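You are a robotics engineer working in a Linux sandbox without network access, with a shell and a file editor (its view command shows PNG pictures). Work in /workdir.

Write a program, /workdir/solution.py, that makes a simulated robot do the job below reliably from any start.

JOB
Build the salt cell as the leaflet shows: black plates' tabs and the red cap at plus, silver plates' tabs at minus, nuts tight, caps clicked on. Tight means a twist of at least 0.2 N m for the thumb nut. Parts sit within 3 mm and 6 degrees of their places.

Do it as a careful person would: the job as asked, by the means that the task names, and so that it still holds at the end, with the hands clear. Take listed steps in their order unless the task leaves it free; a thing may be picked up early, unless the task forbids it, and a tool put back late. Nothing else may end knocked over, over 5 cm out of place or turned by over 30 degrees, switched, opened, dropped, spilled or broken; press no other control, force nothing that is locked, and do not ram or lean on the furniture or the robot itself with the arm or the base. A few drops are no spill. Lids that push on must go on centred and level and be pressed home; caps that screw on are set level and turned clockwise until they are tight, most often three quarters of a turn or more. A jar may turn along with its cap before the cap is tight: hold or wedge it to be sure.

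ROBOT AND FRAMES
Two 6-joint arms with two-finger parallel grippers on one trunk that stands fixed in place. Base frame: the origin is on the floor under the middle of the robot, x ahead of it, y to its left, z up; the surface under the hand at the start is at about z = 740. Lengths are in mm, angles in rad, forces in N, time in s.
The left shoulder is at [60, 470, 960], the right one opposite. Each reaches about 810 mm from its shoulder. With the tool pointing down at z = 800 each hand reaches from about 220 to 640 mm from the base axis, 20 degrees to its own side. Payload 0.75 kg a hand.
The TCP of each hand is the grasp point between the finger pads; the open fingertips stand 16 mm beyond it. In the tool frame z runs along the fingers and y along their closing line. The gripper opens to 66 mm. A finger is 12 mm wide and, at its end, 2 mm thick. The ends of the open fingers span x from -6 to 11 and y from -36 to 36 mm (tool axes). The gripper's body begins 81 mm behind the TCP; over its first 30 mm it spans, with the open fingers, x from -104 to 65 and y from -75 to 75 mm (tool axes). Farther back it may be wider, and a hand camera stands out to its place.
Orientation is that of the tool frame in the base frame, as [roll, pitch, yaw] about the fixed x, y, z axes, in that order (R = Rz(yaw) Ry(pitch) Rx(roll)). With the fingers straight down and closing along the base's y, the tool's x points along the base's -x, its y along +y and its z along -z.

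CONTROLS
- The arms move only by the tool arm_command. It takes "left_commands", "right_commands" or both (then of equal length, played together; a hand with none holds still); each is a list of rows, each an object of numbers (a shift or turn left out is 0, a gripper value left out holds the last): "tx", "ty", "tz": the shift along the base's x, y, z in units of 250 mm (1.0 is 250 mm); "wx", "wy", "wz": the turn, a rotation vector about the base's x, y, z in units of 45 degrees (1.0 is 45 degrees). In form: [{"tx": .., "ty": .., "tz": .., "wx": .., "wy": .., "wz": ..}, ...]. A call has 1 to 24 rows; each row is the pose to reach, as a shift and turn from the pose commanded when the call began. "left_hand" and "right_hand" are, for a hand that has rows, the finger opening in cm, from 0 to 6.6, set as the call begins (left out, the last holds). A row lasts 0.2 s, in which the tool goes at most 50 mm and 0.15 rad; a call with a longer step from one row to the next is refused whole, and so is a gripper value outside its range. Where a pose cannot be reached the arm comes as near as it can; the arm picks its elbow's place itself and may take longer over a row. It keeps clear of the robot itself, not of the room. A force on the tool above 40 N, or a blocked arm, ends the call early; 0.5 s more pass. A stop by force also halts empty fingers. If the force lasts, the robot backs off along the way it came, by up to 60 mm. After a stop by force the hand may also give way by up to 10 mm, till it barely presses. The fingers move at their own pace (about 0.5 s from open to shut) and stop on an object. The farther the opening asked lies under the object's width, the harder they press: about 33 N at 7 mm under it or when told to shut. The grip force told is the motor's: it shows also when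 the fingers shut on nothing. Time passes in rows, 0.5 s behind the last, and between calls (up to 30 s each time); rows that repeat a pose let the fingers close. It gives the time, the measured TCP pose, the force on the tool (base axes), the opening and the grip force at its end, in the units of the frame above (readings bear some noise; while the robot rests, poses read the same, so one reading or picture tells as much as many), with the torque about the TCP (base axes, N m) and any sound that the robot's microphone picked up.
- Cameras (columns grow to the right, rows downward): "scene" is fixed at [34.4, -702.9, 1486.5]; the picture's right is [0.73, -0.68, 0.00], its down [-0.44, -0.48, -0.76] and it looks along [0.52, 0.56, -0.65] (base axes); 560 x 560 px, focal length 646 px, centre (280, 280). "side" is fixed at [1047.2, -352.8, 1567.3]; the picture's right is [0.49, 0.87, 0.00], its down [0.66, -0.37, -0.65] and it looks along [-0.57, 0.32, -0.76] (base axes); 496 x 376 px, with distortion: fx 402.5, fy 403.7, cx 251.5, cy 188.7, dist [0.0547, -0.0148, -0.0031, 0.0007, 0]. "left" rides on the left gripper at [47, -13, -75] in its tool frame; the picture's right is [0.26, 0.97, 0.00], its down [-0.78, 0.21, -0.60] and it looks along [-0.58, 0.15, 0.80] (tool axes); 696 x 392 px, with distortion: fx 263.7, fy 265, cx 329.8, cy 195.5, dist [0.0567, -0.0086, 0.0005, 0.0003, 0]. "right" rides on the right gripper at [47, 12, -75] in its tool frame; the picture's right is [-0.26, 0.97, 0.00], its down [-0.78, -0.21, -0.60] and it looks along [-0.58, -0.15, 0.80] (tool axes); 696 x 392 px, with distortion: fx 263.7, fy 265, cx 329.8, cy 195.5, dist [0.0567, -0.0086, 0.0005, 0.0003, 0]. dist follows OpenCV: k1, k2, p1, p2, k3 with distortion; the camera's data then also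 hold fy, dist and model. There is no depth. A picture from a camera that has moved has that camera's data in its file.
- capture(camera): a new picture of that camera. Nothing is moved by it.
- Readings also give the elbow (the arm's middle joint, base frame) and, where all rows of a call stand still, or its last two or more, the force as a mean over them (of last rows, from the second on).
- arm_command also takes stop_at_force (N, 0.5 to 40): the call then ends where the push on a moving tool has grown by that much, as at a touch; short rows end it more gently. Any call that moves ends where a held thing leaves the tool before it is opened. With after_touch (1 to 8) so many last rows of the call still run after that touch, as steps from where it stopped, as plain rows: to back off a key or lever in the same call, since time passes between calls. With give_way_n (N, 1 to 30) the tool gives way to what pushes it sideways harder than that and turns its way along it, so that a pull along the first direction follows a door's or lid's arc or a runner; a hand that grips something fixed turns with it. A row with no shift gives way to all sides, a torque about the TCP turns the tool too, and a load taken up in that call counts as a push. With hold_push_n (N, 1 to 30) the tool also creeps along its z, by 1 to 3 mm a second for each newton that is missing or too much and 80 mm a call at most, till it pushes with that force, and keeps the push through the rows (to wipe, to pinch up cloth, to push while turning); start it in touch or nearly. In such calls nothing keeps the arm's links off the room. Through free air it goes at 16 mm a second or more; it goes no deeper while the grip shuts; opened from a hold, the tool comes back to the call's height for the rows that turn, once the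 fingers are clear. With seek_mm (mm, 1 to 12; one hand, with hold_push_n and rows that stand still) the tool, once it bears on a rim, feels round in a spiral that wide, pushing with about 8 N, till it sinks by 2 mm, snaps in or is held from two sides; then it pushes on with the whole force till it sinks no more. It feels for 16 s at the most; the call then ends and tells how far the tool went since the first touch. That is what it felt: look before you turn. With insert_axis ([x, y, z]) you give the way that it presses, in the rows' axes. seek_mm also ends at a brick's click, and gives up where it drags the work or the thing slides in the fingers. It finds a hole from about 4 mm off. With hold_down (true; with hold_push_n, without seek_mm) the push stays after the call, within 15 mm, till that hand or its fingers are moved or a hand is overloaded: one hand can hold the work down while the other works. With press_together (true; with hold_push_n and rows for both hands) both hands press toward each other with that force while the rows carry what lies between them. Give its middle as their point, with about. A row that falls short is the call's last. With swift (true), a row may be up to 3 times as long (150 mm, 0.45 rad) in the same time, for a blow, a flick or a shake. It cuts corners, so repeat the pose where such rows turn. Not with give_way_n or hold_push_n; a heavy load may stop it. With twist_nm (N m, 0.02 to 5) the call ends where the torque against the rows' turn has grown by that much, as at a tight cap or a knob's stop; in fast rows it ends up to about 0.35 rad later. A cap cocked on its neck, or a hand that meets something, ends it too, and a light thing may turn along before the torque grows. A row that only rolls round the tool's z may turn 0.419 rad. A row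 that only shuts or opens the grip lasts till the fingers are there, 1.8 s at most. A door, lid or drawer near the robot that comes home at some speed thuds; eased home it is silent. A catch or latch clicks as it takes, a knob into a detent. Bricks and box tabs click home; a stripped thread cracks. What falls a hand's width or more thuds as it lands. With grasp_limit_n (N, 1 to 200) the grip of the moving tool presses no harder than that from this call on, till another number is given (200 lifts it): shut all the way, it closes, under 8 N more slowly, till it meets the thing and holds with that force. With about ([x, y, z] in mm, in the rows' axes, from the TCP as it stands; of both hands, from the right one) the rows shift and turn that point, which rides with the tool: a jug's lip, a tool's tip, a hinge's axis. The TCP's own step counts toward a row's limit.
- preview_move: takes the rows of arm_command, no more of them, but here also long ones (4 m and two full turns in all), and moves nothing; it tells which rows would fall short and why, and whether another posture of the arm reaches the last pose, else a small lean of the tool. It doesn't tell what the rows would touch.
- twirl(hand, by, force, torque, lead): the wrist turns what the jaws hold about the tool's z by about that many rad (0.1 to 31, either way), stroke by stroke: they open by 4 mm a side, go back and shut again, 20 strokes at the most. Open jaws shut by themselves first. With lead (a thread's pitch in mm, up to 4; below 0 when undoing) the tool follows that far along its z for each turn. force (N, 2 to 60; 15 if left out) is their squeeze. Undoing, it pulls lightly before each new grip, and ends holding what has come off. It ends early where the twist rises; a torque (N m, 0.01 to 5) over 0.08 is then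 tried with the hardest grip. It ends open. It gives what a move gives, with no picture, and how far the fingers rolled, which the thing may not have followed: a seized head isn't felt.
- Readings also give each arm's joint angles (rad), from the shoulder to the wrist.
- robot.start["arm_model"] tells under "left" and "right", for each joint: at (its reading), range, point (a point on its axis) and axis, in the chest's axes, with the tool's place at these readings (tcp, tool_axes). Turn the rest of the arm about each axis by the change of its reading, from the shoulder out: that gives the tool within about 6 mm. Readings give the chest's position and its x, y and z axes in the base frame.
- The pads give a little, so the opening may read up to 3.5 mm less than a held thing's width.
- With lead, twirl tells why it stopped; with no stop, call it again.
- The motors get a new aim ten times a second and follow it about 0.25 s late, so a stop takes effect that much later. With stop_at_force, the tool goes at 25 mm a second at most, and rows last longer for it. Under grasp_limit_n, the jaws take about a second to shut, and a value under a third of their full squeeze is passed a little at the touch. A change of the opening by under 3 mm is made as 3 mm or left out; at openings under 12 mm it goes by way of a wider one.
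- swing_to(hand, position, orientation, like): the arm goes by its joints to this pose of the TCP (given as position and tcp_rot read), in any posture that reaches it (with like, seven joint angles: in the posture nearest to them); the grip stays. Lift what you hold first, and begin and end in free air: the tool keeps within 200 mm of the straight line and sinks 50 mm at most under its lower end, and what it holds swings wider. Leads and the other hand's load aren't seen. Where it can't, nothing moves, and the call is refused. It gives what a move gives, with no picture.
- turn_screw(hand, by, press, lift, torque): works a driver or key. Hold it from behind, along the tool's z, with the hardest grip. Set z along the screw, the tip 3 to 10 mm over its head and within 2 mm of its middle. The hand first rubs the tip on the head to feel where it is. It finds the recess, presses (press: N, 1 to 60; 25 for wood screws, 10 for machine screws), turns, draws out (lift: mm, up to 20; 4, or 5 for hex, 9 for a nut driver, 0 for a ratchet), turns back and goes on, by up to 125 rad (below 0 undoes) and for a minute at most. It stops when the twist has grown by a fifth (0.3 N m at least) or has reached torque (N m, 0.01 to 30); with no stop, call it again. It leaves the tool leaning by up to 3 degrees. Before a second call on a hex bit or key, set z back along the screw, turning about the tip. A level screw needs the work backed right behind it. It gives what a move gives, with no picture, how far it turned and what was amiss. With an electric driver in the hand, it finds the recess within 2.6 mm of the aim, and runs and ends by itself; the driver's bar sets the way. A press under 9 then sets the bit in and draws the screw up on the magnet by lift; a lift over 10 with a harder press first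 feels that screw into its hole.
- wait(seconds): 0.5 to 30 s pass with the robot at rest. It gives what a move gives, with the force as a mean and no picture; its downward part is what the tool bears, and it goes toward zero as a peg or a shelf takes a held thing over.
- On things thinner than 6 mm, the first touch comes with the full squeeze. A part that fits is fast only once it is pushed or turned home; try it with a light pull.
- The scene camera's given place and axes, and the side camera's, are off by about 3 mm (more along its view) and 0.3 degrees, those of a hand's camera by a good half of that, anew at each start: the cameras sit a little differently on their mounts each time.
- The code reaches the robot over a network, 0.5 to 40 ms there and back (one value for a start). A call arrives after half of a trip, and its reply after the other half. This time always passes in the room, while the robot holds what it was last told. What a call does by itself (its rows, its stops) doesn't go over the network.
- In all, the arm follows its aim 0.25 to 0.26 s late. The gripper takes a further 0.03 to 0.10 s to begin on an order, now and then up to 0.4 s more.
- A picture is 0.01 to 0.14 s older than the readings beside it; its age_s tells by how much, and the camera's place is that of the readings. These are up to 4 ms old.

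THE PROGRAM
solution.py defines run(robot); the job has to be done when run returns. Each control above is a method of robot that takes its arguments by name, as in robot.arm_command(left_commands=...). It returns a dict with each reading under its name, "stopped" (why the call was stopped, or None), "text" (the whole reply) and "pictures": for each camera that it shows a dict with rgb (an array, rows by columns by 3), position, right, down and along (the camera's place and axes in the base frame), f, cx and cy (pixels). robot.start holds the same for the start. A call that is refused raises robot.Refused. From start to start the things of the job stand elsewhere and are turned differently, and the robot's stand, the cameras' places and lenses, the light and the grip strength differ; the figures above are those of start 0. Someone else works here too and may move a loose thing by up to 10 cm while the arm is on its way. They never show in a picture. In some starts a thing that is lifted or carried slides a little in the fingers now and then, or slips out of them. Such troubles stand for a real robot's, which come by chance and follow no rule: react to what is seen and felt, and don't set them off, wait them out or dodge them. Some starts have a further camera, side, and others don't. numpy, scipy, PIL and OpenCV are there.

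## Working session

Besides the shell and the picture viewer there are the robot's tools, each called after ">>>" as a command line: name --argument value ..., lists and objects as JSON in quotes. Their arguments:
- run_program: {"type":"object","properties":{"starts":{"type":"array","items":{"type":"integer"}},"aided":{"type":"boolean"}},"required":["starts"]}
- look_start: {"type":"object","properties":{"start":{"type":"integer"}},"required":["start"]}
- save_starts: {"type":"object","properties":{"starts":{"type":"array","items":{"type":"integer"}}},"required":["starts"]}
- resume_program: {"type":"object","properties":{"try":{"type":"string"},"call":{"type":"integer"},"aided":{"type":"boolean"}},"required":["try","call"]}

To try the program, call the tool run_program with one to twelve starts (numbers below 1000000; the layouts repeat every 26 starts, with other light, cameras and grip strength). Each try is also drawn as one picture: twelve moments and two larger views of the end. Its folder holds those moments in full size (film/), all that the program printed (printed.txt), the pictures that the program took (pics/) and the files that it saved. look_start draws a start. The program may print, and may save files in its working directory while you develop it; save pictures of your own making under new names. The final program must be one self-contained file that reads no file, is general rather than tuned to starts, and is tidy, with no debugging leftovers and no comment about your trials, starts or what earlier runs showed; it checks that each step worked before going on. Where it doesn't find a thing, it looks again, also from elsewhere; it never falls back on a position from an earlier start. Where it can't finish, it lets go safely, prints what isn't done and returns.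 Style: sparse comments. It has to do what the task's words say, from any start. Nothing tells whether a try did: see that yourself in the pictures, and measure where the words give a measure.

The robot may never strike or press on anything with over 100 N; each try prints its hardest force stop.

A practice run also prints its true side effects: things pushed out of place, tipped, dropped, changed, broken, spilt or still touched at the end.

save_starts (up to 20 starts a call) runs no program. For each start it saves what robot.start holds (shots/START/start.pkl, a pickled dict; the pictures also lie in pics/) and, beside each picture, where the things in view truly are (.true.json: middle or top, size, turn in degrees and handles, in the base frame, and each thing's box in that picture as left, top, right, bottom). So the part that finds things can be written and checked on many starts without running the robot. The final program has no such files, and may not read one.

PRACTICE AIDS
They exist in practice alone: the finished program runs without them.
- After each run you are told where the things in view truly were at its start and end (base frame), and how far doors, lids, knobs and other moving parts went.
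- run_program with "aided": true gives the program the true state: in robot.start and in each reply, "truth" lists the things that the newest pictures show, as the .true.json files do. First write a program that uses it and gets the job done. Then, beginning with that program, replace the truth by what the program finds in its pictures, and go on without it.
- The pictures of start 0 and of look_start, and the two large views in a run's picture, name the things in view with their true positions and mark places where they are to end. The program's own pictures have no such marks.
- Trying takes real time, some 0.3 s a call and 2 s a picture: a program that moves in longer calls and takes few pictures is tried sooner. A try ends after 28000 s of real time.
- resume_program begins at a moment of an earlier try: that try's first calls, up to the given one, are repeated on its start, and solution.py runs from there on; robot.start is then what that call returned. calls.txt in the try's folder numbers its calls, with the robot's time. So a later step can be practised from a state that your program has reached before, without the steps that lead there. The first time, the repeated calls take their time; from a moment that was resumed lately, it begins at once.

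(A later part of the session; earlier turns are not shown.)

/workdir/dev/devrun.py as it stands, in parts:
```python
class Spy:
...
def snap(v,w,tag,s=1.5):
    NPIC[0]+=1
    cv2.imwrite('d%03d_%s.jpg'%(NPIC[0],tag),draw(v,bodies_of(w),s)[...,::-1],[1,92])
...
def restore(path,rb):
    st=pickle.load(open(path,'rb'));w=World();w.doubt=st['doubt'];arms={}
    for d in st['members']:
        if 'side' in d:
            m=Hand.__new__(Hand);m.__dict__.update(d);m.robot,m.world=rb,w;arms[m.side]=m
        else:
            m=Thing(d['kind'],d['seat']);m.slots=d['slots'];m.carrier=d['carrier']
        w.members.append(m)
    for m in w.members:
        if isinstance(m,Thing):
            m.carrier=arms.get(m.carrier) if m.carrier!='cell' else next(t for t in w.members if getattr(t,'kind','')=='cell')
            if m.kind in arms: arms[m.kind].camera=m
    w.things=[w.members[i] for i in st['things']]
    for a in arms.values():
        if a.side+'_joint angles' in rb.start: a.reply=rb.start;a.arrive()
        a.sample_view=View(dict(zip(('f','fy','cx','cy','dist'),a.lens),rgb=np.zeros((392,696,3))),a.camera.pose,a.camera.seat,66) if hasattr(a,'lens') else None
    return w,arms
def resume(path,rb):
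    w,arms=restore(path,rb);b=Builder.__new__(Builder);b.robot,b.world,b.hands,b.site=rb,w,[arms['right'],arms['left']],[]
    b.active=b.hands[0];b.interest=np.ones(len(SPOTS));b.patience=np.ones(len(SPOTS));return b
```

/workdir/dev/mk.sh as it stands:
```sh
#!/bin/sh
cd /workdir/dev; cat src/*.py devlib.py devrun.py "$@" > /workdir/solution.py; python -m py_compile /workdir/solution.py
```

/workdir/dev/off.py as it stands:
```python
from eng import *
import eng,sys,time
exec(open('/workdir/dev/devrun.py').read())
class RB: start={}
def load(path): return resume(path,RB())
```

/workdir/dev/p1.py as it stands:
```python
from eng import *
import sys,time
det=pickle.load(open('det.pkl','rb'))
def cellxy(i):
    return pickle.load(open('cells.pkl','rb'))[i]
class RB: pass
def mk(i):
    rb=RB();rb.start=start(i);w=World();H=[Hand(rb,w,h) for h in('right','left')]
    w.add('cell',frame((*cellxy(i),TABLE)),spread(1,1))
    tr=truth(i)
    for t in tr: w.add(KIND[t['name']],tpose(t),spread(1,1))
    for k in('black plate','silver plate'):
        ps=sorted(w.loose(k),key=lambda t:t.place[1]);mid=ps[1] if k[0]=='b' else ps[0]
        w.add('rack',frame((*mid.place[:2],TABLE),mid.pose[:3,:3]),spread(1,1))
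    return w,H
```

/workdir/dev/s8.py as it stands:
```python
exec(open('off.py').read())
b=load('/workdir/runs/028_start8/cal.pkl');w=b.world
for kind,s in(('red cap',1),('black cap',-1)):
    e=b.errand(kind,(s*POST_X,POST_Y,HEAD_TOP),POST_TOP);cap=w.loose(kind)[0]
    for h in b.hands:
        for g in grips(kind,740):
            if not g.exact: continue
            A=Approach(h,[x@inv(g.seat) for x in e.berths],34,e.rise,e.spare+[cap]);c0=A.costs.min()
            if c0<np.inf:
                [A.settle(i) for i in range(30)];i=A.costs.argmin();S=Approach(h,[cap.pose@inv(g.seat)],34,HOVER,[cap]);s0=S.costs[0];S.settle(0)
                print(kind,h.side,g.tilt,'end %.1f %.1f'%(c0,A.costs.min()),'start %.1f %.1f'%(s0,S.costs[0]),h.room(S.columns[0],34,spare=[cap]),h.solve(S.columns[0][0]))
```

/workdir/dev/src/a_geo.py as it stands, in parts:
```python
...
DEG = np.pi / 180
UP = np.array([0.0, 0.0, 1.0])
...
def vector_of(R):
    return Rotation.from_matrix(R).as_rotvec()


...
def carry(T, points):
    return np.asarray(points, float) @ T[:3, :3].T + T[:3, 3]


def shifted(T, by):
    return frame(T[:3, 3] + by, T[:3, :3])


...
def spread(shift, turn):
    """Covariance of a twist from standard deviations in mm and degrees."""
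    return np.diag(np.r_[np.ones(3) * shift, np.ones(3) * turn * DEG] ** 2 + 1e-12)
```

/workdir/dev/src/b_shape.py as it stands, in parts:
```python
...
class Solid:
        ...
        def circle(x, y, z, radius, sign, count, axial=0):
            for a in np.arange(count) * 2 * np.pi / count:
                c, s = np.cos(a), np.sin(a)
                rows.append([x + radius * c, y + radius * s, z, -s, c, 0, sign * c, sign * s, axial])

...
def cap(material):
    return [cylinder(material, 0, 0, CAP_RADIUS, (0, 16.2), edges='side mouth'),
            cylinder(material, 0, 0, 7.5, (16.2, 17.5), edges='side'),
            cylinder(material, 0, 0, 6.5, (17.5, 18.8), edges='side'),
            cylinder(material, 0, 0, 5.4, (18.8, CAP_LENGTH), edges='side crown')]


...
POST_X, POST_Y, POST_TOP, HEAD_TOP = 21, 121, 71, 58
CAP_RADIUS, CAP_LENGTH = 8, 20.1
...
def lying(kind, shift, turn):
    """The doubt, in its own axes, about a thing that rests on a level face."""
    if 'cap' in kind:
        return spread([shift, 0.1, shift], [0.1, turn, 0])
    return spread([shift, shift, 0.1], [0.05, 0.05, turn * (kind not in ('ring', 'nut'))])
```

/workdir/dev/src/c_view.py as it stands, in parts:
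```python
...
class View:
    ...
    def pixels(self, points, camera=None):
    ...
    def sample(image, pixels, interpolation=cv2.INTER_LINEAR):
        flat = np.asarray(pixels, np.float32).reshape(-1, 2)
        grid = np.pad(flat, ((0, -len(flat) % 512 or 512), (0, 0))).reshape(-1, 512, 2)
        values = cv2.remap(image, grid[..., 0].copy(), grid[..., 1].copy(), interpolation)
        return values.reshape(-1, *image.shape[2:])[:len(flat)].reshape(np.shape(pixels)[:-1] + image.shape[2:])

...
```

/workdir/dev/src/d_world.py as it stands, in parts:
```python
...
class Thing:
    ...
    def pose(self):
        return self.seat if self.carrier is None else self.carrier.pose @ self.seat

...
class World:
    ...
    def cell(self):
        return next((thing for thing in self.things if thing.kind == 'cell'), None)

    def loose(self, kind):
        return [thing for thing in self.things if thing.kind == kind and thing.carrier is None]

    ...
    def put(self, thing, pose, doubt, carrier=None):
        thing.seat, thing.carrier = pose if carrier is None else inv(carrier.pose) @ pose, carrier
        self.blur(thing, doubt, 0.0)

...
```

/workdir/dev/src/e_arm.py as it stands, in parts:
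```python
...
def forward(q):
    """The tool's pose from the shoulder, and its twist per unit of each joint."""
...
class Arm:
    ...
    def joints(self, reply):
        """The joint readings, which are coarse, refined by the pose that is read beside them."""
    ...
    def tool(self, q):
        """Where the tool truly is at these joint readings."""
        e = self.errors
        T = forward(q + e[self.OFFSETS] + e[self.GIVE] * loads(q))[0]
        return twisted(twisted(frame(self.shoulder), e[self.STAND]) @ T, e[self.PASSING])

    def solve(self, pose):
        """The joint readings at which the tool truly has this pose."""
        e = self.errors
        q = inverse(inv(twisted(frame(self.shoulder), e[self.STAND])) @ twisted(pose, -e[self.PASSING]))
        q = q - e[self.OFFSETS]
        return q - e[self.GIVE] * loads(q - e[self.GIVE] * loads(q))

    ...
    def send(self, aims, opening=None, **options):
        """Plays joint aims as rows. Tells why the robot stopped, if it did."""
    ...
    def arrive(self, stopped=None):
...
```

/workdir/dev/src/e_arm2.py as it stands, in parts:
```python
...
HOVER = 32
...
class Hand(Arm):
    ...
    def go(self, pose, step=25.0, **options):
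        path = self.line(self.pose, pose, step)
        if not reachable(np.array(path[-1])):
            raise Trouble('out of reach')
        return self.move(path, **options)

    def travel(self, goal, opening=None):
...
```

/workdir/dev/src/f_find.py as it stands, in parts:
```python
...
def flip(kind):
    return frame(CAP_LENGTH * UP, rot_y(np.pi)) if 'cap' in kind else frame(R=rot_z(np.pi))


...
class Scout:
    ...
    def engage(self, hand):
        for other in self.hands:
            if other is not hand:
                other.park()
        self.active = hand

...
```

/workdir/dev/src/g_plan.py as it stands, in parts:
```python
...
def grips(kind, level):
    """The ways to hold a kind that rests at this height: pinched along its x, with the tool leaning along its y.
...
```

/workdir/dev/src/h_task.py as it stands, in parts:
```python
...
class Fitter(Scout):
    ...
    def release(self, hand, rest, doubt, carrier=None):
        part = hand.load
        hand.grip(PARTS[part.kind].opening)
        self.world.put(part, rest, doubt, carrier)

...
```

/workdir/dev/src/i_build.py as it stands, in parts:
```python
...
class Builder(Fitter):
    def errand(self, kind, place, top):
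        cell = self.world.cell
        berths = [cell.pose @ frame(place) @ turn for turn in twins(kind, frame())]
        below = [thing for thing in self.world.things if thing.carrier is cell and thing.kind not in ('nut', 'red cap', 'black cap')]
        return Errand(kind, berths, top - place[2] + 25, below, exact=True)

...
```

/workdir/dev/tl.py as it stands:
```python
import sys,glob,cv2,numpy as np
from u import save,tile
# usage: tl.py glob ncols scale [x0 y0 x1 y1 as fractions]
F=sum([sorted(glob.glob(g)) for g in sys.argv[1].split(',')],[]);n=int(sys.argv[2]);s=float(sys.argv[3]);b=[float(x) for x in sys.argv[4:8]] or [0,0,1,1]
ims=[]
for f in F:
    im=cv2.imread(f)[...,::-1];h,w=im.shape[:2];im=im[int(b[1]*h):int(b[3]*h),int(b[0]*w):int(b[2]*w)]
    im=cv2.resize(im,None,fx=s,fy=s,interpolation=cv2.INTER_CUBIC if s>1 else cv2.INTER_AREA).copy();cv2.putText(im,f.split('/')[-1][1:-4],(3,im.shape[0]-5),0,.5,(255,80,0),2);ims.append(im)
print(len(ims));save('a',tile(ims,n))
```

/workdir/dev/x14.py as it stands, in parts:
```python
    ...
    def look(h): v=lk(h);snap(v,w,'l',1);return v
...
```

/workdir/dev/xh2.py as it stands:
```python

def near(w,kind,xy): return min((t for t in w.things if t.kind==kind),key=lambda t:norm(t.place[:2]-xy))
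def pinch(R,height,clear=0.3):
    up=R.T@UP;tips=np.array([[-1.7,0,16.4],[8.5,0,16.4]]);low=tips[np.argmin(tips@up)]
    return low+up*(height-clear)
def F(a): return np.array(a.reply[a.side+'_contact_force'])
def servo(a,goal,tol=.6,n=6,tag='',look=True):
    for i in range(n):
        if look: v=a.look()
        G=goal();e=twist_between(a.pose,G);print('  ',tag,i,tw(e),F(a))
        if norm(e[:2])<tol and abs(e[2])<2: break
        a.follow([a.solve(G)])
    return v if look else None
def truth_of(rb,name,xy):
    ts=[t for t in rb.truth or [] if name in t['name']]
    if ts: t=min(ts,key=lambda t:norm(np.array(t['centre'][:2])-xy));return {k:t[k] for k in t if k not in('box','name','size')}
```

```bash
cd /workdir/dev; cat eng.py; cat > s9.py <<'E'
exec(open('off.py').read())
b=load('/workdir/runs/028_start8/cal.pkl');w=b.world
kind='red cap'
print(w.cell.place,[ (g.tilt,g.exact) for g in grips(kind,740)][:40])
e=b.errand(kind,(POST_X,POST_Y,HEAD_TOP),POST_TOP)
print(len(e.berths),e.berths[0])
for g in grips(kind,740):
    if g.exact and g.tilt==49:
        for x in e.berths[::5]: print((x@inv(g.seat))[:3,2:].T.ravel(), b.hands[0].solve(x@inv(g.seat)))
E
python s9.py
```

```text
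import os,glob
for f in sorted(glob.glob('/workdir/dev/src/*.py')): exec(compile(open(f).read(),f,'exec'))
import pickle,json
from PIL import Image
np.set_printoptions(precision=2,suppress=True,linewidth=170)
def toolof(r,h): return frame(r[h+'_position'],Rotation.from_euler('xyz',r[h+'_tcp_rot']).as_matrix())
exec(open('/workdir/dev/devlib.py').read())
from u import save,tile,start,truth
[0.   0.22 0.1 ] [(35, False), (35, False), (30, True), (36, True), (30, True), (36, True), (28, False), (28, False), (39, False), (39, False), (41, True), (41, True), (42, False), (42, False), (22, True), (22, True), (45, True), (45, True), (20, False), (20, False), (49, True), (49, True), (12, False), (12, True), (12, False), (12, True), (0, True), (0, True)]
30 [[  1.     0.     0.    21.11]
 [ -0.     1.    -0.   121.19]
 [ -0.     0.     1.    58.11]
 [  0.     0.     0.     1.  ]]
[  0.     0.66  -0.75  21.11 108.89  73.34] [ 1.66  2.4   0.19 -2.82  0.18 -0.26]
[ -0.57   0.33  -0.75  31.76 115.03  73.34] [1.41 2.33 0.19 1.18 0.73 0.96]
[ -0.57  -0.33  -0.75  31.77 127.33  73.34] [1.45 2.21 0.19 0.57 1.28 0.59]
[ -0.    -0.66  -0.75  21.13 133.49  73.34] [1.63 2.16 0.19 0.03 1.51 0.03]
[  0.57  -0.33  -0.75  10.47 127.35  73.34] [ 1.81  2.2   0.19 -0.51  1.33 -0.53]
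[  0.57   0.33  -0.75  10.46 115.05  73.34] [ 1.88  2.31  0.19 -1.09  0.81 -0.94]
[  0.     0.66   0.75  21.1  108.89  64.88] [ 1.66  2.54  0.19 -3.08  2.03  3.1 ]
[ -0.57   0.33   0.75  31.76 115.03  64.88] [ 1.41  2.48  0.19  2.29  2.18 -2.61]
[ -0.57  -0.33   0.75  31.77 127.33  64.88] [ 1.45  2.38  0.19  1.7   2.59 -2.19]
[ -0.    -0.66   0.75  21.12 133.49  64.89] [ 1.63  2.34  0.19  0.32  3.04 -2.86]
[  0.57  -0.33   0.75  10.47 127.35  64.89] [ 1.81  2.37  0.19 -1.64  2.65  2.16]
[  0.57   0.33   0.75  10.46 115.05  64.89] [ 1.88  2.47  0.19 -2.21  2.22  2.54]
```

```bash
cd /workdir/dev; python - <<'E'
s=open('devrun.py').read()
s=s.replace("m.carrier=arms.get(m.carrier) if m.carrier!='cell' else next(t for t in w.members if getattr(t,'kind','')=='cell')","m.carrier=arms.get(m.carrier) if m.carrier not in('cell','jig') else [t for t in w.members if getattr(t,'kind','')==m.carrier][-1]")
open('devrun.py','w').write(s)
E
python s8.py | head -30; sh mk.sh xh2.py x14.py
```

```text
red cap right 30 end 0.9 3.0 start 0.6 0.6 [13.43 25.   25.  ] [ 1.08  1.    1.05  0.1   0.57 -0.19]
red cap right 36 end 1.4 4.3 start 3.8 3.8 [13.54 25.   25.  ] [ 1.08  0.96  1.17  0.18  0.39 -0.27]
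red cap right 41 end 1.9 5.4 start 11.6 11.6 [13.56 25.   25.  ] [ 1.08  0.94  1.26  0.34  0.24 -0.43]
red cap right 22 end 0.5 3.1 start 4.7 4.7 [13.12 25.   25.  ] [ 1.09  1.1   0.81  0.05  0.85 -0.14]
red cap right 45 end 2.5 6.5 start inf inf [13.59 25.   25.  ] [ 1.08  0.94  1.32  0.71  0.14 -0.8 ]
red cap right 49 end 2.7 7.3 start inf inf [13.66 25.   25.  ] [ 1.07  0.93  1.37  1.76  0.1  -1.85]
red cap right 12 end 1.3 inf start inf inf [12.98 25.   25.  ] [ 1.1   1.39  0.19  0.02  1.36 -0.11]
red cap right 0 end 6.7 inf start inf inf [12.76 25.   25.  ] [ 1.1   1.38  0.19 -0.    1.57 -0.1 ]
red cap right 0 end 7.6 inf start inf inf [12.76 25.   25.  ] [ 1.1   1.38  0.19 -0.    1.57  3.04]
red cap left 30 end 0.2 2.3 start 0.0 0.0 [13.43 25.   25.  ] [-1.07  0.91  1.24  0.44  1.35 -2.4 ]
red cap left 36 end 0.4 3.4 start 0.0 0.0 [13.54 25.   25.  ] [-1.09  0.97  1.16  0.5   1.46 -2.42]
red cap left 41 end 0.9 4.4 start 0.4 0.4 [13.56 25.   25.  ] [-1.11  1.03  1.08  0.55  1.55 -2.43]
red cap left 22 end 0.0 1.9 start 0.0 0.0 [13.12 25.   25.  ] [-1.03  0.84  1.35  0.36  1.21 -2.36]
red cap left 45 end 0.5 4.5 start 1.4 1.4 [13.59 25.   25.  ] [-1.13  1.08  1.02  0.58  1.63 -2.43]
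red cap left 49 end 0.7 5.2 start 3.2 3.2 [13.66 25.   25.  ] [-1.14  1.13  0.95  0.62  1.7  -2.43]
red cap left 12 end 0.3 inf start 0.0 0.0 [12.98 25.   25.  ] [-0.97  0.76  1.47  0.24  1.04 -2.26]
red cap left 0 end 2.9 inf start 0.0 0.0 [12.76 25.   25.  ] [-0.89  0.69  1.59  0.04  0.86 -2.07]
red cap left 0 end 2.8 inf start 0.0 0.0 [12.76 25.   25.  ] [-0.9   0.7   1.58  0.04  0.86  1.06]
black cap right 30 end 0.0 2.1 start 0.0 0.0 [13.5 25.  25. ] [ 0.97  0.92  1.23 -0.53  1.23  2.13]
black cap right 36 end 0.1 3.0 start 0.0 0.0 [13.62 25.   25.  ] [ 1.    0.96  1.18 -0.61  1.31  2.18]
black cap right 41 end 0.2 3.8 start 0.1 0.1 [13.63 25.   25.  ] [ 1.02  1.    1.14 -0.68  1.37  2.22]
black cap right 22 end 0.0 1.8 start 0.0 0.0 [13.19 25.   25.  ] [ 0.92  0.87  1.28 -0.41  1.14  2.05]
black cap right 45 end 0.4 4.6 start 0.4 0.4 [13.66 25.   25.  ] [ 1.04  1.04  1.1  -0.72  1.42  2.24]
black cap right 49 end 0.6 5.1 start 1.0 1.0 [10.99 25.   25.  ] [ 1.06  1.07  1.06 -0.77  1.48  2.25]
black cap right 12 end 0.4 inf start 0.0 0.0 [13.05 25.   25.  ] [ 0.85  0.82  1.33 -0.24  1.04  1.9 ]
black cap right 0 end 3.3 inf start 0.0 0.0 [12.84 25.   25.  ] [ 0.77  0.8   1.38 -0.    0.97  1.69]
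black cap right 0 end 2.8 inf start 0.0 0.0 [12.84 25.   25.  ] [ 0.78  0.8   1.37 -0.    0.97 -1.44]
black cap left 30 end 0.0 2.0 start inf inf [13.5 25.  25. ] [-1.05  1.22  0.61  0.11  0.79 -0.14]
black cap left 36 end 0.0 2.8 start 5.1 5.1 [13.62 25.   25.  ] [-1.05  1.13  0.83  0.16  0.56 -0.19]
black cap left 41 end 0.0 3.5 start 5.8 5.8 [13.63 25.   25.  ] [-1.06  1.09  0.96  0.24  0.39 -0.26]
```

>>> resume_program --try "028_start8" --call 68 --aided true

```text
start 8: the program ran to its end; ended at 236 s after 38 calls; force stops 0; side effects: none; picture: runs/030_start8/film.png
truly, at the start (base frame, mm): anode plate middle [662.0, 304.0, 755.0], turned 169.0 degrees; spacer ring middle [446.0, 278.0, 744.0], turned -170.0 degrees; spacer ring middle [399.0, -203.0, 744.0], turned 156.0 degrees; cathode plate middle [577.0, -295.0, 755.0], turned -180.0 degrees; spacer ring middle [395.0, 217.0, 744.0], turned 75.0 degrees; spacer ring middle [357.0, -24.0, 744.0], turned -125.0 degrees; anode plate middle [647.0, 225.0, 755.0], turned 169.0 degrees; spacer ring middle [464.0, -75.0, 744.0], turned -164.0 degrees; spacer ring middle [402.0, -415.0, 744.0], turned 164.0 degrees; cathode plate middle [577.0, -375.0, 755.0], turned -180.0 degrees; spacer ring middle [462.0, 367.0, 744.0], turned -133.0 degrees; spacer ring middle [356.0, -356.0, 744.0], turned 78.0 degrees; anode plate middle [631.0, 147.0, 755.0], turned 169.0 degrees; clamp bar middle [566.0, -456.0, 758.0], turned 0.0 degrees; thumb nut middle [385.0, 19.0, 747.0], turned -9.0 degrees; thumb nut middle [432.0, -268.0, 747.0], turned 124.0 degrees
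truly, at the end (base frame, mm): anode plate middle [662.0, 304.0, 755.0], turned 169.0 degrees; spacer ring middle [399.0, -203.0, 744.0], turned 156.0 degrees; cathode plate middle [577.0, -295.0, 755.0], turned -180.0 degrees; spacer ring middle [357.0, -24.0, 744.0], turned -125.0 degrees; anode plate middle [647.0, 225.0, 755.0], turned 169.0 degrees; spacer ring middle [464.0, -75.0, 744.0], turned -164.0 degrees; spacer ring middle [402.0, -415.0, 744.0], turned 164.0 degrees; cathode plate middle [577.0, -375.0, 755.0], turned -180.0 degrees; spacer ring middle [462.0, 367.0, 744.0], turned -133.0 degrees; spacer ring middle [356.0, -356.0, 744.0], turned 78.0 degrees; anode plate middle [631.0, 147.0, 755.0], turned 169.0 degrees; clamp bar middle [566.0, -456.0, 758.0], turned 0.0 degrees; thumb nut middle [385.0, 19.0, 747.0], turned -9.0 degrees; thumb nut middle [432.0, -268.0, 747.0], turned 124.0 degrees; red terminal cap middle [571.0, 20.0, 809.0], turned 113.0 degrees; black terminal cap middle [529.0, 21.0, 809.0], turned -162.0 degrees
left 14.5 2.6611992762296994 67.99999999999999
[-0.57  0.91  1.33 -1.84  0.56 -0.94]
0 [ 0.2  -1.56 -7.3 ] [ 0.31 -1.43 -7.02] [-12.8  10.5   8.7] 0.91 [-0.31 -0.02 -0.13]
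kept red at call 12
4 [ -0.82  -0.54 -13.  ] [ 0.92 -0.62 -0.55] [ 4.6 -1.   4. ] [-0.12, -0.04, -0.21] [  0.96   3.8   -0.02 -15.31   0.43  10.27] [ 1.33 -3.38 -2.83 -0.59  0.18  0.08]
[ -0.33  -0.5  -12.66] er_width: 66.0
right_finger_force: 0.1
right_joint angles: [0.0, -0.105, 0.0, 2.098, 0.0, 1.009, -2.1]
right_elbow: [88.0, -469.9, 1264.9]
left joints allow a turn about the tool's z of: [3.84, -2.094]
chest position: [0.3, -0.0, 959.9]
chest axes: [[1.0, 0.0, 0.0], [0.0, 1.0, 0.0], [0.0, 0.0, 1.0]]
[ -0.3   -0.26 -10.46] 0.9852137064638217
right 14.5 3.3239929061158073 67.99999999999999
[ 1.    0.92  1.29 -1.74  0.63 -1.05]
0 [ 0.89 -0.62 -8.52] [ 0.63 -0.43 -9.02] [ -7.4 -10.    6.9] 0.7 [-0.07 -0.48 -0.09]
kept bla at call 32
4 [ -0.77  -0.55 -12.59] [ 0.71  0.48 -0.63] [-2.1 -3.4  7.2] [-0.04, -0.41, -0.18] [  2.65   1.62   0.98 -15.83   1.6    5.4 ] [-0.71 -4.36 -1.85 -0.54  1.4  -0.08]
[  0.28  -0.26 -12.72] right_finger_force: 21.9
right_joint angles: [0.993, 0.955, 0.0, 1.281, -1.754, 0.623, -1.009]
right_elbow: [212.8, -236.0, 1085.1]
right joints allow a turn about the tool's z of: [4.014, -1.92]
chest position: [0.3, 0.1, 959.9]
chest axes: [[1.0, 0.0, 0.0], [0.0, 1.0, -0.0001], [0.0, 0.0001, 1.0]]
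[  0.54  -0.06 -10.51] 0.735055298242911
```

```bash
cd /workdir/dev; ls ../runs/030_start8; sed -n 66,110p ../runs/030_start8/calls.txt | cut -c1-110; python tl.py '/workdir/runs/030_start8/d00[1-6]*' 2 1
```

```text
bla.pkl
calls.txt
d001_l.jpg
d002_l.jpg
d003_l.jpg
d004_l.jpg
d005_l.jpg
d006_l.jpg
d007_l.jpg
d008_l.jpg
d009_l.jpg
d010_l.jpg
d011_l.jpg
d012_l.jpg
film
film.png
pics
printed.txt
red.pkl
solution.py
66 172.2 s arm_command
67 175.0 s arm_command
68 175.0 s capture
69 178.2 s arm_command
70 181.5 s arm_command
71 181.5 s capture
72 183.5 s arm_command
73 184.9 s arm_command
74 186.4 s arm_command
75 190.8 s arm_command
76 190.8 s capture
77 192.2 s arm_command
78 192.2 s capture
79 194.7 s arm_command
80 194.7 s capture
81 196.0 s arm_command
82 196.0 s capture
83 197.1 s arm_command
84 198.4 s arm_command
85 199.7 s arm_command
86 199.7 s capture
87 203.9 s arm_command
88 209.3 s arm_command
89 211.9 s arm_command
90 211.9 s capture
91 213.9 s arm_command
92 215.3 s arm_command
93 216.8 s arm_command
94 222.4 s arm_command
95 226.7 s arm_command
96 226.8 s capture
97 228.1 s arm_command
98 228.1 s capture
99 230.6 s arm_command
100 230.6 s capture
101 231.8 s arm_command
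102 231.9 s capture
103 233.1 s arm_command
104 234.8 s arm_command
105 236.1 s arm_command
106 236.1 s capture
6
```

View /workdir/v/a.png

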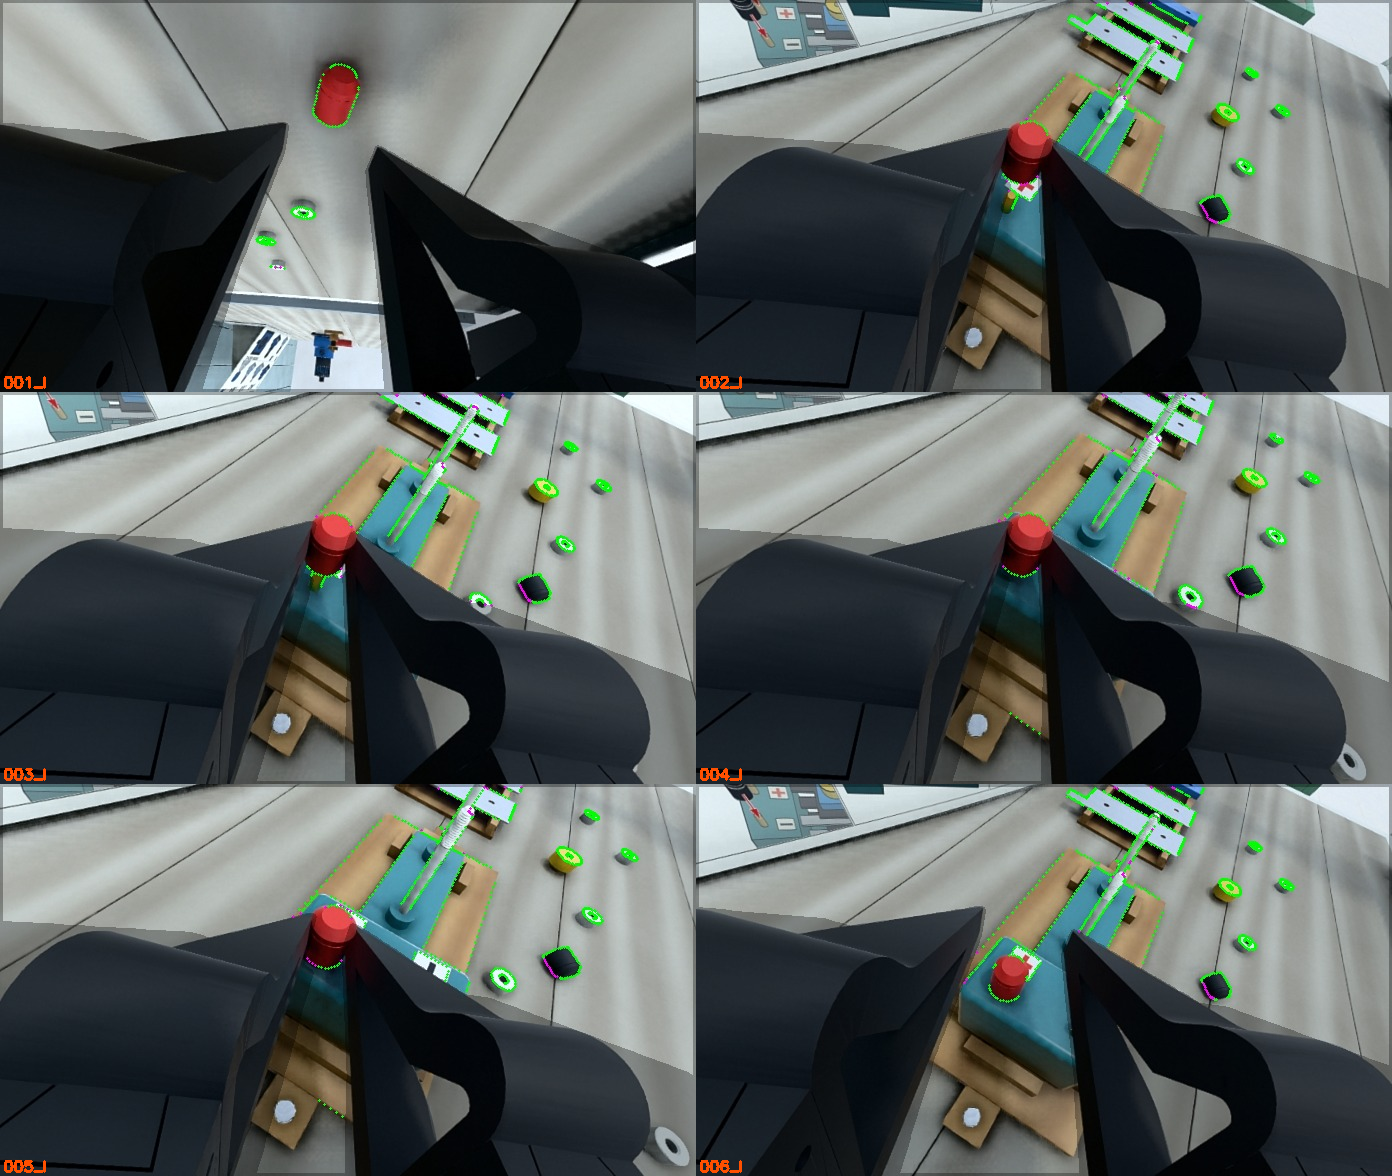

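```bash
cd /workdir/dev; cat > x15.py <<'E'
KP=np.array([43,265,227,10,37,10.4])*1e3
def run(robot):
    rb=Spy(robot);b=resume('/workdir/runs/030_start8/red.pkl',rb);w=b.world;cell=w.cell
    a=b.hands[1];cap=a.load;place=(POST_X,POST_Y,HEAD_TOP)
    off=lambda:carry(inv(cell.pose),cap.place)-place
    R0=cap.pose[:3,:3]
    base=a.aim.copy();J=forward(a.q)[1];print(a.q,off())
    keys=set(a.reply)
    for f in (2,4,8,12,16,20,25,30,35,40):
        st=a.send([base+J[:3].T@(-f*UP)/KP]*3);q=a.joints(a.reply);a.q=q;a.pose=a.tool(q)
        print(f,off(),vector_of(cap.pose[:3,:3]@inv(R0))/DEG,F(a),(a.q-a.aim)*1000,J.T@np.r_[F(a),np.array(a.reply[a.side+'_ft_torque'])*1000]/1000,{k:a.reply[k] for k in set(a.reply)-keys})
        if f in(12,25): snap(a.look(),w,'p',1);print('   ',off(),cap.match)
        if st: break
    snap(a.look(),w,'p',1);print(off())
    a.send([base]*2);a.arrive();clear=shifted(a.pose,30*UP)
    b.release(a,cap.pose,spread(1,1),cell);a.go(clear);snap(a.look(),w,'p',1);print(off(),cap.match)
E
sh mk.sh xh2.py x15.py
```

```text
(no output)
```

>>> resume_program --try "030_start8" --call 80 --aided true

```text
start 8: the program ran to its end; ended at 210 s after 16 calls; force stops 1, the hardest at 50 N; side effects: none; picture: runs/031_start8/film.png
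truly, at the start (base frame, mm): anode plate middle [662.0, 304.0, 755.0], turned 169.0 degrees; spacer ring middle [446.0, 278.0, 744.0], turned -170.0 degrees; spacer ring middle [399.0, -203.0, 744.0], turned 156.0 degrees; cathode plate middle [577.0, -295.0, 755.0], turned -180.0 degrees; spacer ring middle [395.0, 217.0, 744.0], turned 75.0 degrees; spacer ring middle [357.0, -24.0, 744.0], turned -125.0 degrees; anode plate middle [647.0, 225.0, 755.0], turned 169.0 degrees; spacer ring middle [464.0, -75.0, 744.0], turned -164.0 degrees; spacer ring middle [402.0, -415.0, 744.0], turned 164.0 degrees; cathode plate middle [577.0, -375.0, 755.0], turned -180.0 degrees; spacer ring middle [462.0, 367.0, 744.0], turned -133.0 degrees; spacer ring middle [356.0, -356.0, 744.0], turned 78.0 degrees; anode plate middle [631.0, 147.0, 755.0], turned 169.0 degrees; clamp bar middle [566.0, -456.0, 758.0], turned 0.0 degrees; thumb nut middle [385.0, 19.0, 747.0], turned -9.0 degrees; thumb nut middle [432.0, -268.0, 747.0], turned 124.0 degrees
truly, at the end (base frame, mm): anode plate middle [662.0, 304.0, 755.0], turned 169.0 degrees; spacer ring middle [446.0, 278.0, 744.0], turned -170.0 degrees; spacer ring middle [399.0, -203.0, 744.0], turned 156.0 degrees; cathode plate middle [577.0, -295.0, 755.0], turned -180.0 degrees; spacer ring middle [395.0, 217.0, 744.0], turned 75.0 degrees; spacer ring middle [357.0, -24.0, 744.0], turned -125.0 degrees; anode plate middle [647.0, 225.0, 755.0], turned 169.0 degrees; spacer ring middle [464.0, -75.0, 744.0], turned -164.0 degrees; spacer ring middle [402.0, -415.0, 744.0], turned 164.0 degrees; cathode plate middle [577.0, -375.0, 755.0], turned -180.0 degrees; spacer ring middle [462.0, 367.0, 744.0], turned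 -133.0 degrees; spacer ring middle [356.0, -356.0, 744.0], turned 78.0 degrees; anode plate middle [631.0, 147.0, 755.0], turned 169.0 degrees; clamp bar middle [566.0, -456.0, 758.0], turned 0.0 degrees; thumb nut middle [385.0, 19.0, 747.0], turned -9.0 degrees; thumb nut middle [432.0, -268.0, 747.0], turned 124.0 degrees
, -1.87], 'left_mean force': [9.26, -5.56, 7.28]}
   4 heard snap
12 [-0.78  1.18 -0.5 ] [ 3.47 -1.38 -1.22] [ 14.  -11.1   8.5] [  2.   -21.71 -15.66 -36.4   12.14   3.3 ] [ 0.55 -8.32 -8.27 -2.25  0.87 -0.36] {"left joints allow a turn about the tool's z of": [3.84, -2.094], 'right_mean force': [5.41, 0.3, -2.14], 'heard': 'snap', 'left_mean force': [13.78, -10.01, 8.6]}
    [-0.38  0.22 -0.41] 0.9040905866911646
16 [-1.1   2.87 -4.39] [ 4.46 -1.33 -1.63] [ 15.4 -10.4  11.2] [  3.29 -32.56 -19.59 -40.45  14.11  -8.54] [  1.48 -10.16  -9.47  -2.64   0.99  -0.47] {"left joints allow a turn about the tool's z of": [3.84, -2.094], 'right_mean force': [5.22, 0.58, -2.4], 'left_mean force': [13.7, -9.74, 12.39]}
20 [-1.22  3.14 -4.4 ] [ 4.94 -1.42 -1.72] [ 3.4 -4.8 19.3] [  2.45 -44.98 -26.82 -58.27  19.91 -17.62] [ -0.9  -13.83  -9.19  -2.68   2.94  -0.65] {"left joints allow a turn about the tool's z of": [3.84, -2.094], 'right_mean force': [5.24, 0.27, -2.54], 'left_mean force': [4.57, -5.77, 18.67]}
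25 [-1.15  4.8  -4.31] [ 6.47 -2.12 -2.25] [ 11.1 -10.1  23.4] [  2.13 -64.61 -36.01 -55.31  20.82 -35.16] [ -0.14 -17.77 -13.21  -3.8    3.08  -0.87] {"left joints allow a turn about the tool's z of": [3.84, -2.094], 'right_mean force': [5.14, 0.24, -1.84], 'left_mean force': [12.05, -9.79, 23.03]}
    [ 1.3  -0.44 -3.29] 0.904489922363044
30 [ 1.33  1.42 -3.69] [10.96 -1.32 -3.08] [11.7 -7.6 30.2] [  4.15 -80.96 -44.88 -62.76  31.32 -29.42] [  1.39 -22.11 -15.56  -4.43   3.5   -0.94] {"left joints allow a turn about the tool's z of": [3.84, -2.094], 'right_mean force': [4.85, 0.51, -1.96], 'left_mean force': [11.53, -7.95, 30.41]}
  STOP 11 stopped in row 3 (left hand): the force on the tool passed its limit at 50 N (the readings are from after the stop); the commanded pose is now the measured one
35 [ 1.19  1.65 -3.31] [11.75 -1.11 -2.78] [-7.6  4.6  3.4] [  0.37 -99.7  -52.64 -78.32  30.06 -55.64] [-0.83 -0.88  1.21  0.12  0.68 -0.2 ] {'stops so far': '1, the hardest at 50 N', "left joints allow a turn about the tool's z of": [4.014, -2.094], 'right_mean force': [4.6, 0.06, -2.16], 'stopped in row 3 (left hand)': 'the force on the tool passed its limit at 50 N (the readings are from after the stop); the commanded pose is now the measured one', 'left_mean force': [14.3, -9.59, 35.01]}
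[ 0.7   2.04 -0.49]
  STOP 13 stopped in row 3 (left hand): the held thing left the tool; the commanded pose is now the measured one
[ 36.18 -31.55  82.4 ] 0.08113026874014177
```

```bash
cd /workdir/dev; head -c 900 ../runs/031_start8/printed.txt; python tl.py '/workdir/runs/031_start8/d00[1-6]*' 2 .9
```

```text
[-0.57  0.94  1.32 -1.88  0.58 -0.89] [ 1.38 -2.77 13.17]
2 [-0.35 -0.97  2.84] [ 0.93  0.08 -0.38] [-4.5  4.   5.6] [ 3.77  8.4   1.18 -3.28  6.45  3.14] [-0.22 -3.   -0.67 -0.1   1.09  0.02] {"left joints allow a turn about the tool's z of": [3.84, -2.094], 'right_mean force': [6.21, 0.42, -2.41], 'left_mean force': [-9.29, 7.26, 8.41]}
4 [-0.62 -0.67  1.65] [ 1.4  -0.06 -0.6 ] [-7.3  4.2  7.7] [ 3.74  3.91 -3.79 -6.71  9.02 -1.45] [-1.29 -4.14 -0.91 -0.2   1.7  -0.05] {"left joints allow a turn about the tool's z of": [3.84, -2.094], 'right_mean force': [5.99, 0.24, -2.54], 'left_mean force': [-6.79, 5.01, 8.06]}
8 [-0.62 -0.21  0.92] [ 2.42 -0.93 -0.96] [10.8 -6.7  7.4] [  2.22  -8.66 -10.38 -24.7   10.6    6.56] [ 1.18 -6.88 -6.48 -1.49  0.55  0.01] {"left joints allow a turn about the tool's z of": [3.84, -2.094], 'right_mean force': [6.21, 0.28, -1.87], 'left_mean force': [9.26, -4
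```

View /workdir/v/a.png

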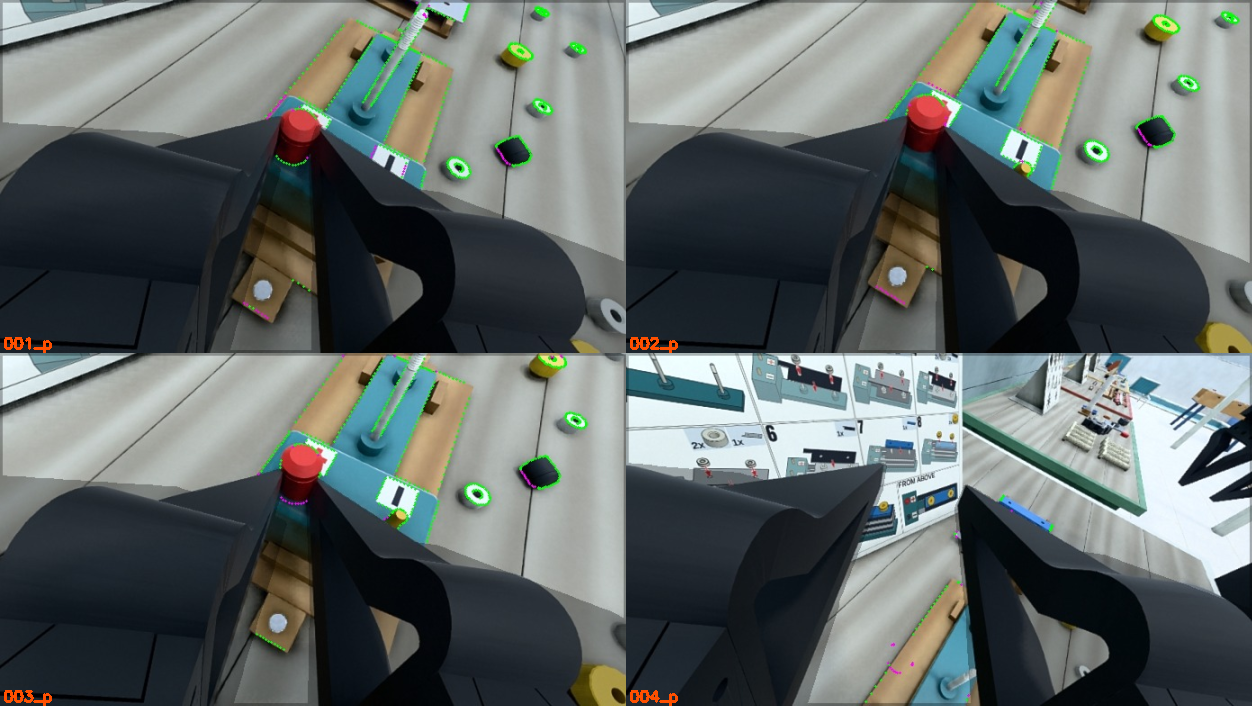

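```bash
cd /workdir/dev; cat x10.py x13.py; cat p2.py pall.sh; ls ../runs
```

```text
def pinch_pose(spot,az,tilt,bite=5.5):
    R=pointing(az,tilt,np.pi)
    middle=PAD[np.nonzero(np.diff(PAD@R[2]<(PAD@R[2]).min()+bite))[0]].mean(0)
    return frame(spot-R@middle,R)
def sweep(a,spot,spare):
    best=[]
    for tilt in (0,20,30,40,48,55):
        poses=[pinch_pose(spot,heading(spot-a.shoulder)+k*DEG,tilt*DEG) for k in range(80,-81,-8)]
        room=a.room(poses,42,spare=spare);arc=[]
        for pose,gap in zip(poses,room):
            arc=arc+[pose] if gap>2 and a.strain(pose)<6 and not a.nears_leaflet([pose],42) else []
            if len(arc)>len(best): best=arc;bt=tilt
    print('arc',len(best),bt)
    return best
def run(robot):
    rb=Spy(robot);w,arms=restore('/workdir/runs/007_start0/cal.pkl',rb);a=arms['right'];cell=w.cell
    b=Builder.__new__(Builder);b.robot,b.world,b.hands,b.site=rb,w,[a,arms['left']],[]
    b.engage=lambda h:None
    leg=b.fetch(b.errand('nut',(0,40,78),ROD_TOP));nut=leg.part
    over=b.thread(leg,ROD_TOP)
    clear=over(15);b.release(a,nut.pose,spread(1,1),cell);a.go(clear)
    spot=carry(cell.pose,(0,40,90))
    arc=sweep(a,spot,[nut])
    a.travel(shifted(arc[0],25*UP));a.look();a.go(arc[0],step=9)
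    for i in range(12):
        path=[a.solve(p) for p in arc]
        a.follow(path[1:],0,pause=3,touch=True)
        print(i,a.opening,a.reply['right_finger_force'],(a.q-a.aim)*1000,F(a),a.reply['right_ft_torque'],a.reply['t'])
        if i%3==0:
            v=a.look();print(truth_of(rb,'nut',nut.place[:2]),nut.seat[:3,3],nut.match)
            if i==0: snap(v,w,'end')
        a.follow(path[-2::-1],40,pause=3)
        if i%3==0:
            v=a.look();print(truth_of(rb,'nut',nut.place[:2]),nut.seat[:3,3],nut.match)
            if i==0: snap(v,w,'begin')
    v=a.look();print(truth_of(rb,'nut',nut.place[:2]),nut.seat[:3,3],nut.match)
def run(robot):
    rb=Spy(robot);b=Builder(rb);b.survey();w=b.world
    for k in('red cap','black cap'): b.study(w.loose(k)[0])
    keep('cal',w);print([(t.kind,t.place.round(),round(heading(t.pose[:3,2])/DEG)) for t in w.things if 'cap' in t.kind])
exec(open('p1.py').read())
import eng;eng.LOG=lambda *a:None
T=[0,0]
def follow(self,path,opening=None,pause=0,touch=False,**o):
    n=0;q=self.q
    for t in path:
        st=twist_between(forward(q)[0],forward(t)[0]);n+=int(max(norm(st[:3])/47,norm(st[3:])/.14))+1;q=t
        if not np.all((JOINT_LOW-.035<t)&(t<JOINT_HIGH+.035)): print('   LIMIT',t)
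    T[0]+=.2*(n+pause+2)+.5
    self.q=q;self.pose=self.tool(q)
    if opening is not None:
        self.reply=dict(self.reply);self.reply[self.side+'_gripper_width']=opening or WID[0]
Arm.follow=follow
def look(self):
    T[1]+=1
    for t in self.world.things: t.match=1;t.sought=50
Hand.look=look
WID=[0];pk=Fitter.pick
def pick(self,leg):
    WID[0]=PARTS[leg.part.kind].width
    P=leg.part.pose@leg.turn@inv(leg.seat);Q=leg.berth@inv(leg.seat)
    if V or leg.cost>9: print('   %s %s %s->%s cost %.1f tilt %.0f %s'%(leg.hand.side,leg.part.kind,leg.part.place[:2].round(),leg.berth[:2,3].round(),leg.cost,np.arccos(-P[2,2])/DEG,'top' if P[2,0]>.01 else 'under'),leg.hand.solve(P)[2:],leg.hand.solve(Q)[2:],'t %.0f'%T[0])
    N[0]+=1;pk(self,leg)
Fitter.pick=pick
V=len(sys.argv)==2
for i in map(int,sys.argv[1:]):
    b=Builder.__new__(Builder);b.world,b.hands=mk(i);T[:]=0,0;b.site=[];N=[0];t0=time.time();rng=np.random.default_rng(i)
    for k in('red cap','black cap'):
        d=det[(i,k)][0];x,y=d[3:5]
        if not(240<x<500 and abs(y)<250) or min(norm(t.place[:2]-(x,y)) for t in b.world.things)<35:
            while True:
                x,y=rng.uniform(280,460),rng.uniform(-150,150)
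                if min(norm(t.place[:2]-(x,y)) for t in b.world.things)>45: break
        b.world.add(k,resting(k,x,y,rng.uniform(0,6.28),TABLE),spread(1,1))
    for r in b.world.loose('ring'):
        d=r.place-b.world.cell.place
        if d[0]>0 and -100<d[1]<140: r.seat=frame((330+r.place[0]-640,-560+d[1]/3,740))
    for kind,place in stack()+[('red cap',(POST_X,POST_Y,HEAD_TOP)),('black cap',(-POST_X,POST_Y,HEAD_TOP))]:
        try: b.lay(kind,place)
        except Trouble as e:
            print('  ',i,'FAIL',kind,e.args[0],*[t.place[:2].round() for t in b.world.loose(kind)])
            for h in b.hands:
                if h.load: b.world.put(h.load,b.world.cell.pose@frame(place),spread(1,1),b.world.cell)
    print(i,'robot s %.0f looks %d picks %d cpu %.0f'%(*T,N[0],time.time()-t0),flush=True)
export OMP_NUM_THREADS=1 OPENBLAS_NUM_THREADS=1
python p2.py 0 1 2 3 4 5 6 7 8 9 10 11 12 > o0.txt 2>&1 &  python p2.py 13 14 15 16 17 18 19 20 21 22 23 24 25 > o22.txt 2>&1; wait; cat o0.txt o22.txt | cut -c1-150
002_start1
004_start0
005_start7
006_start0
006_start19
006_start7
007_start0
008_start0
009_start0
010_start0
011_start0
012_start0
013_start0
014_start0
015_start0
016_start0
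017_start0
018_start0
019_start0
020_start0
021_start0
022_start0
023_start0
024_start0
025_start0
026_start0
026_start8
027_start1
027_start14
027_start16
027_start22
027_start4
027_start7
028_start8
029_start8
030_start8
031_start8
```

```bash
cd /workdir/dev; cat > x16.py <<'E'
def run(robot):
    rb=Spy(robot);b=resume('/workdir/runs/028_start8/cal.pkl',rb);w=b.world;cell=w.cell
    out=[]
    for kind,s in(('red cap',1),('black cap',-1)):
        cap=w.loose(kind)[0]
        for fl in (0,1):
            if fl: w.put(cap,cap.pose@flip(kind),lying(kind,1.5,3))
            for h in b.hands:
                leg=b.errand(kind,(s*POST_X,POST_Y,HEAD_TOP),POST_TOP).leg([h],cap)
                print(kind,fl,h.side,leg.cost)
                if leg.cost>9: continue
                b.engage(h);h.travel(shifted(cap.pose@leg.turn@inv(leg.seat),HOVER*UP),34);v=h.look()
                c=v.pixels(carry(cap.pose,(0,0,12))).astype(int)
                im=np.clip(v.image[c[1]-40:c[1]+40,c[0]-40:c[0]+40]*(600 if 'bl' in kind else 250),0,255).astype(np.uint8)
                im=cv2.resize(im,None,fx=4,fy=4,interpolation=cv2.INTER_CUBIC)
                pr=[]
                for r in (0.5,1.5,2.5,3.5,4.5,5.5):
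                    px=v.pixels(carry(cap.pose,[(r*np.cos(a),r*np.sin(a),CAP_LENGTH) for a in np.arange(12)*np.pi/6]))
                    pr.append(v.sample(v.image,px).mean())
                    if r==4.5:
                        for p in px: cv2.circle(im,tuple(((p-c+40.5)*4).astype(int)),1,(0,255,0))
                print('   ',round(cap.match,2),np.array(pr)*100);out.append(im)
    while len(out)%4: out.append(out[0]*0)
    cv2.imwrite('caps.png',np.vstack([np.hstack(out[i:i+4]) for i in range(0,len(out),4)])[...,::-1])
E
sh mk.sh xh2.py x16.py
```

```text
(no output)
```

>>> resume_program --try "028_start8" --call 68 --aided true

```text
start 8: the program ran to its end; ended at 232 s after 19 calls; force stops 0; side effects: none; picture: runs/032_start8/film.png
truly, at the start (base frame, mm): anode plate middle [662.0, 304.0, 755.0], turned 169.0 degrees; spacer ring middle [446.0, 278.0, 744.0], turned -170.0 degrees; spacer ring middle [399.0, -203.0, 744.0], turned 156.0 degrees; cathode plate middle [577.0, -295.0, 755.0], turned -180.0 degrees; spacer ring middle [395.0, 217.0, 744.0], turned 75.0 degrees; spacer ring middle [357.0, -24.0, 744.0], turned -125.0 degrees; anode plate middle [647.0, 225.0, 755.0], turned 169.0 degrees; spacer ring middle [464.0, -75.0, 744.0], turned -164.0 degrees; spacer ring middle [402.0, -415.0, 744.0], turned 164.0 degrees; cathode plate middle [577.0, -375.0, 755.0], turned -180.0 degrees; spacer ring middle [462.0, 367.0, 744.0], turned -133.0 degrees; spacer ring middle [356.0, -356.0, 744.0], turned 78.0 degrees; anode plate middle [631.0, 147.0, 755.0], turned 169.0 degrees; clamp bar middle [566.0, -456.0, 758.0], turned 0.0 degrees; thumb nut middle [385.0, 19.0, 747.0], turned -9.0 degrees; thumb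 nut middle [432.0, -268.0, 747.0], turned 124.0 degrees
truly, at the end (base frame, mm): anode plate middle [662.0, 304.0, 755.0], turned 169.0 degrees; spacer ring middle [446.0, 278.0, 744.0], turned -170.0 degrees; spacer ring middle [399.0, -203.0, 744.0], turned 156.0 degrees; cathode plate middle [577.0, -295.0, 755.0], turned -180.0 degrees; spacer ring middle [357.0, -24.0, 744.0], turned -125.0 degrees; anode plate middle [647.0, 225.0, 755.0], turned 169.0 degrees; spacer ring middle [464.0, -75.0, 744.0], turned -164.0 degrees; spacer ring middle [402.0, -415.0, 744.0], turned 164.0 degrees; cathode plate middle [577.0, -375.0, 755.0], turned -180.0 degrees; spacer ring middle [462.0, 367.0, 744.0], turned -133.0 degrees; spacer ring middle [356.0, -356.0, 744.0], turned 78.0 degrees; anode plate middle [631.0, 147.0, 755.0], turned 169.0 degrees; clamp bar middle [566.0, -456.0, 758.0], turned 0.0 degrees; thumb nut middle [385.0, 19.0, 747.0], turned -9.0 degrees; thumb nut middle [432.0, -268.0, 747.0], turned 124.0 degrees; red terminal cap middle [357.0, 112.0, 748.0], turned 69.0 degrees
red cap 0 right 4.206710098860003
    0.92 [29.87 29.85 29.86 29.37 29.18 28.47]
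red cap 0 left 2.6466605313203044
    0.98 [32.5  33.09 33.35 32.9  32.38 30.77]
red cap 1 right inf
red cap 1 left 2.9181390454003537
    0.83 [26.23 20.12 16.73 16.01 16.97 19.52]
black cap 0 right 3.244572281994584
    0.63 [ 7.41  7.45  7.57  7.74 13.15 19.85]
black cap 0 left 8.353289346937927
    0.68 [ 7.92  8.01  7.82  7.59  9.01 12.48]
black cap 1 right 2.7304632239360442
    0.83 [ 4.7   5.47  7.47  9.8  12.85 17.92]
black cap 1 left inf
```

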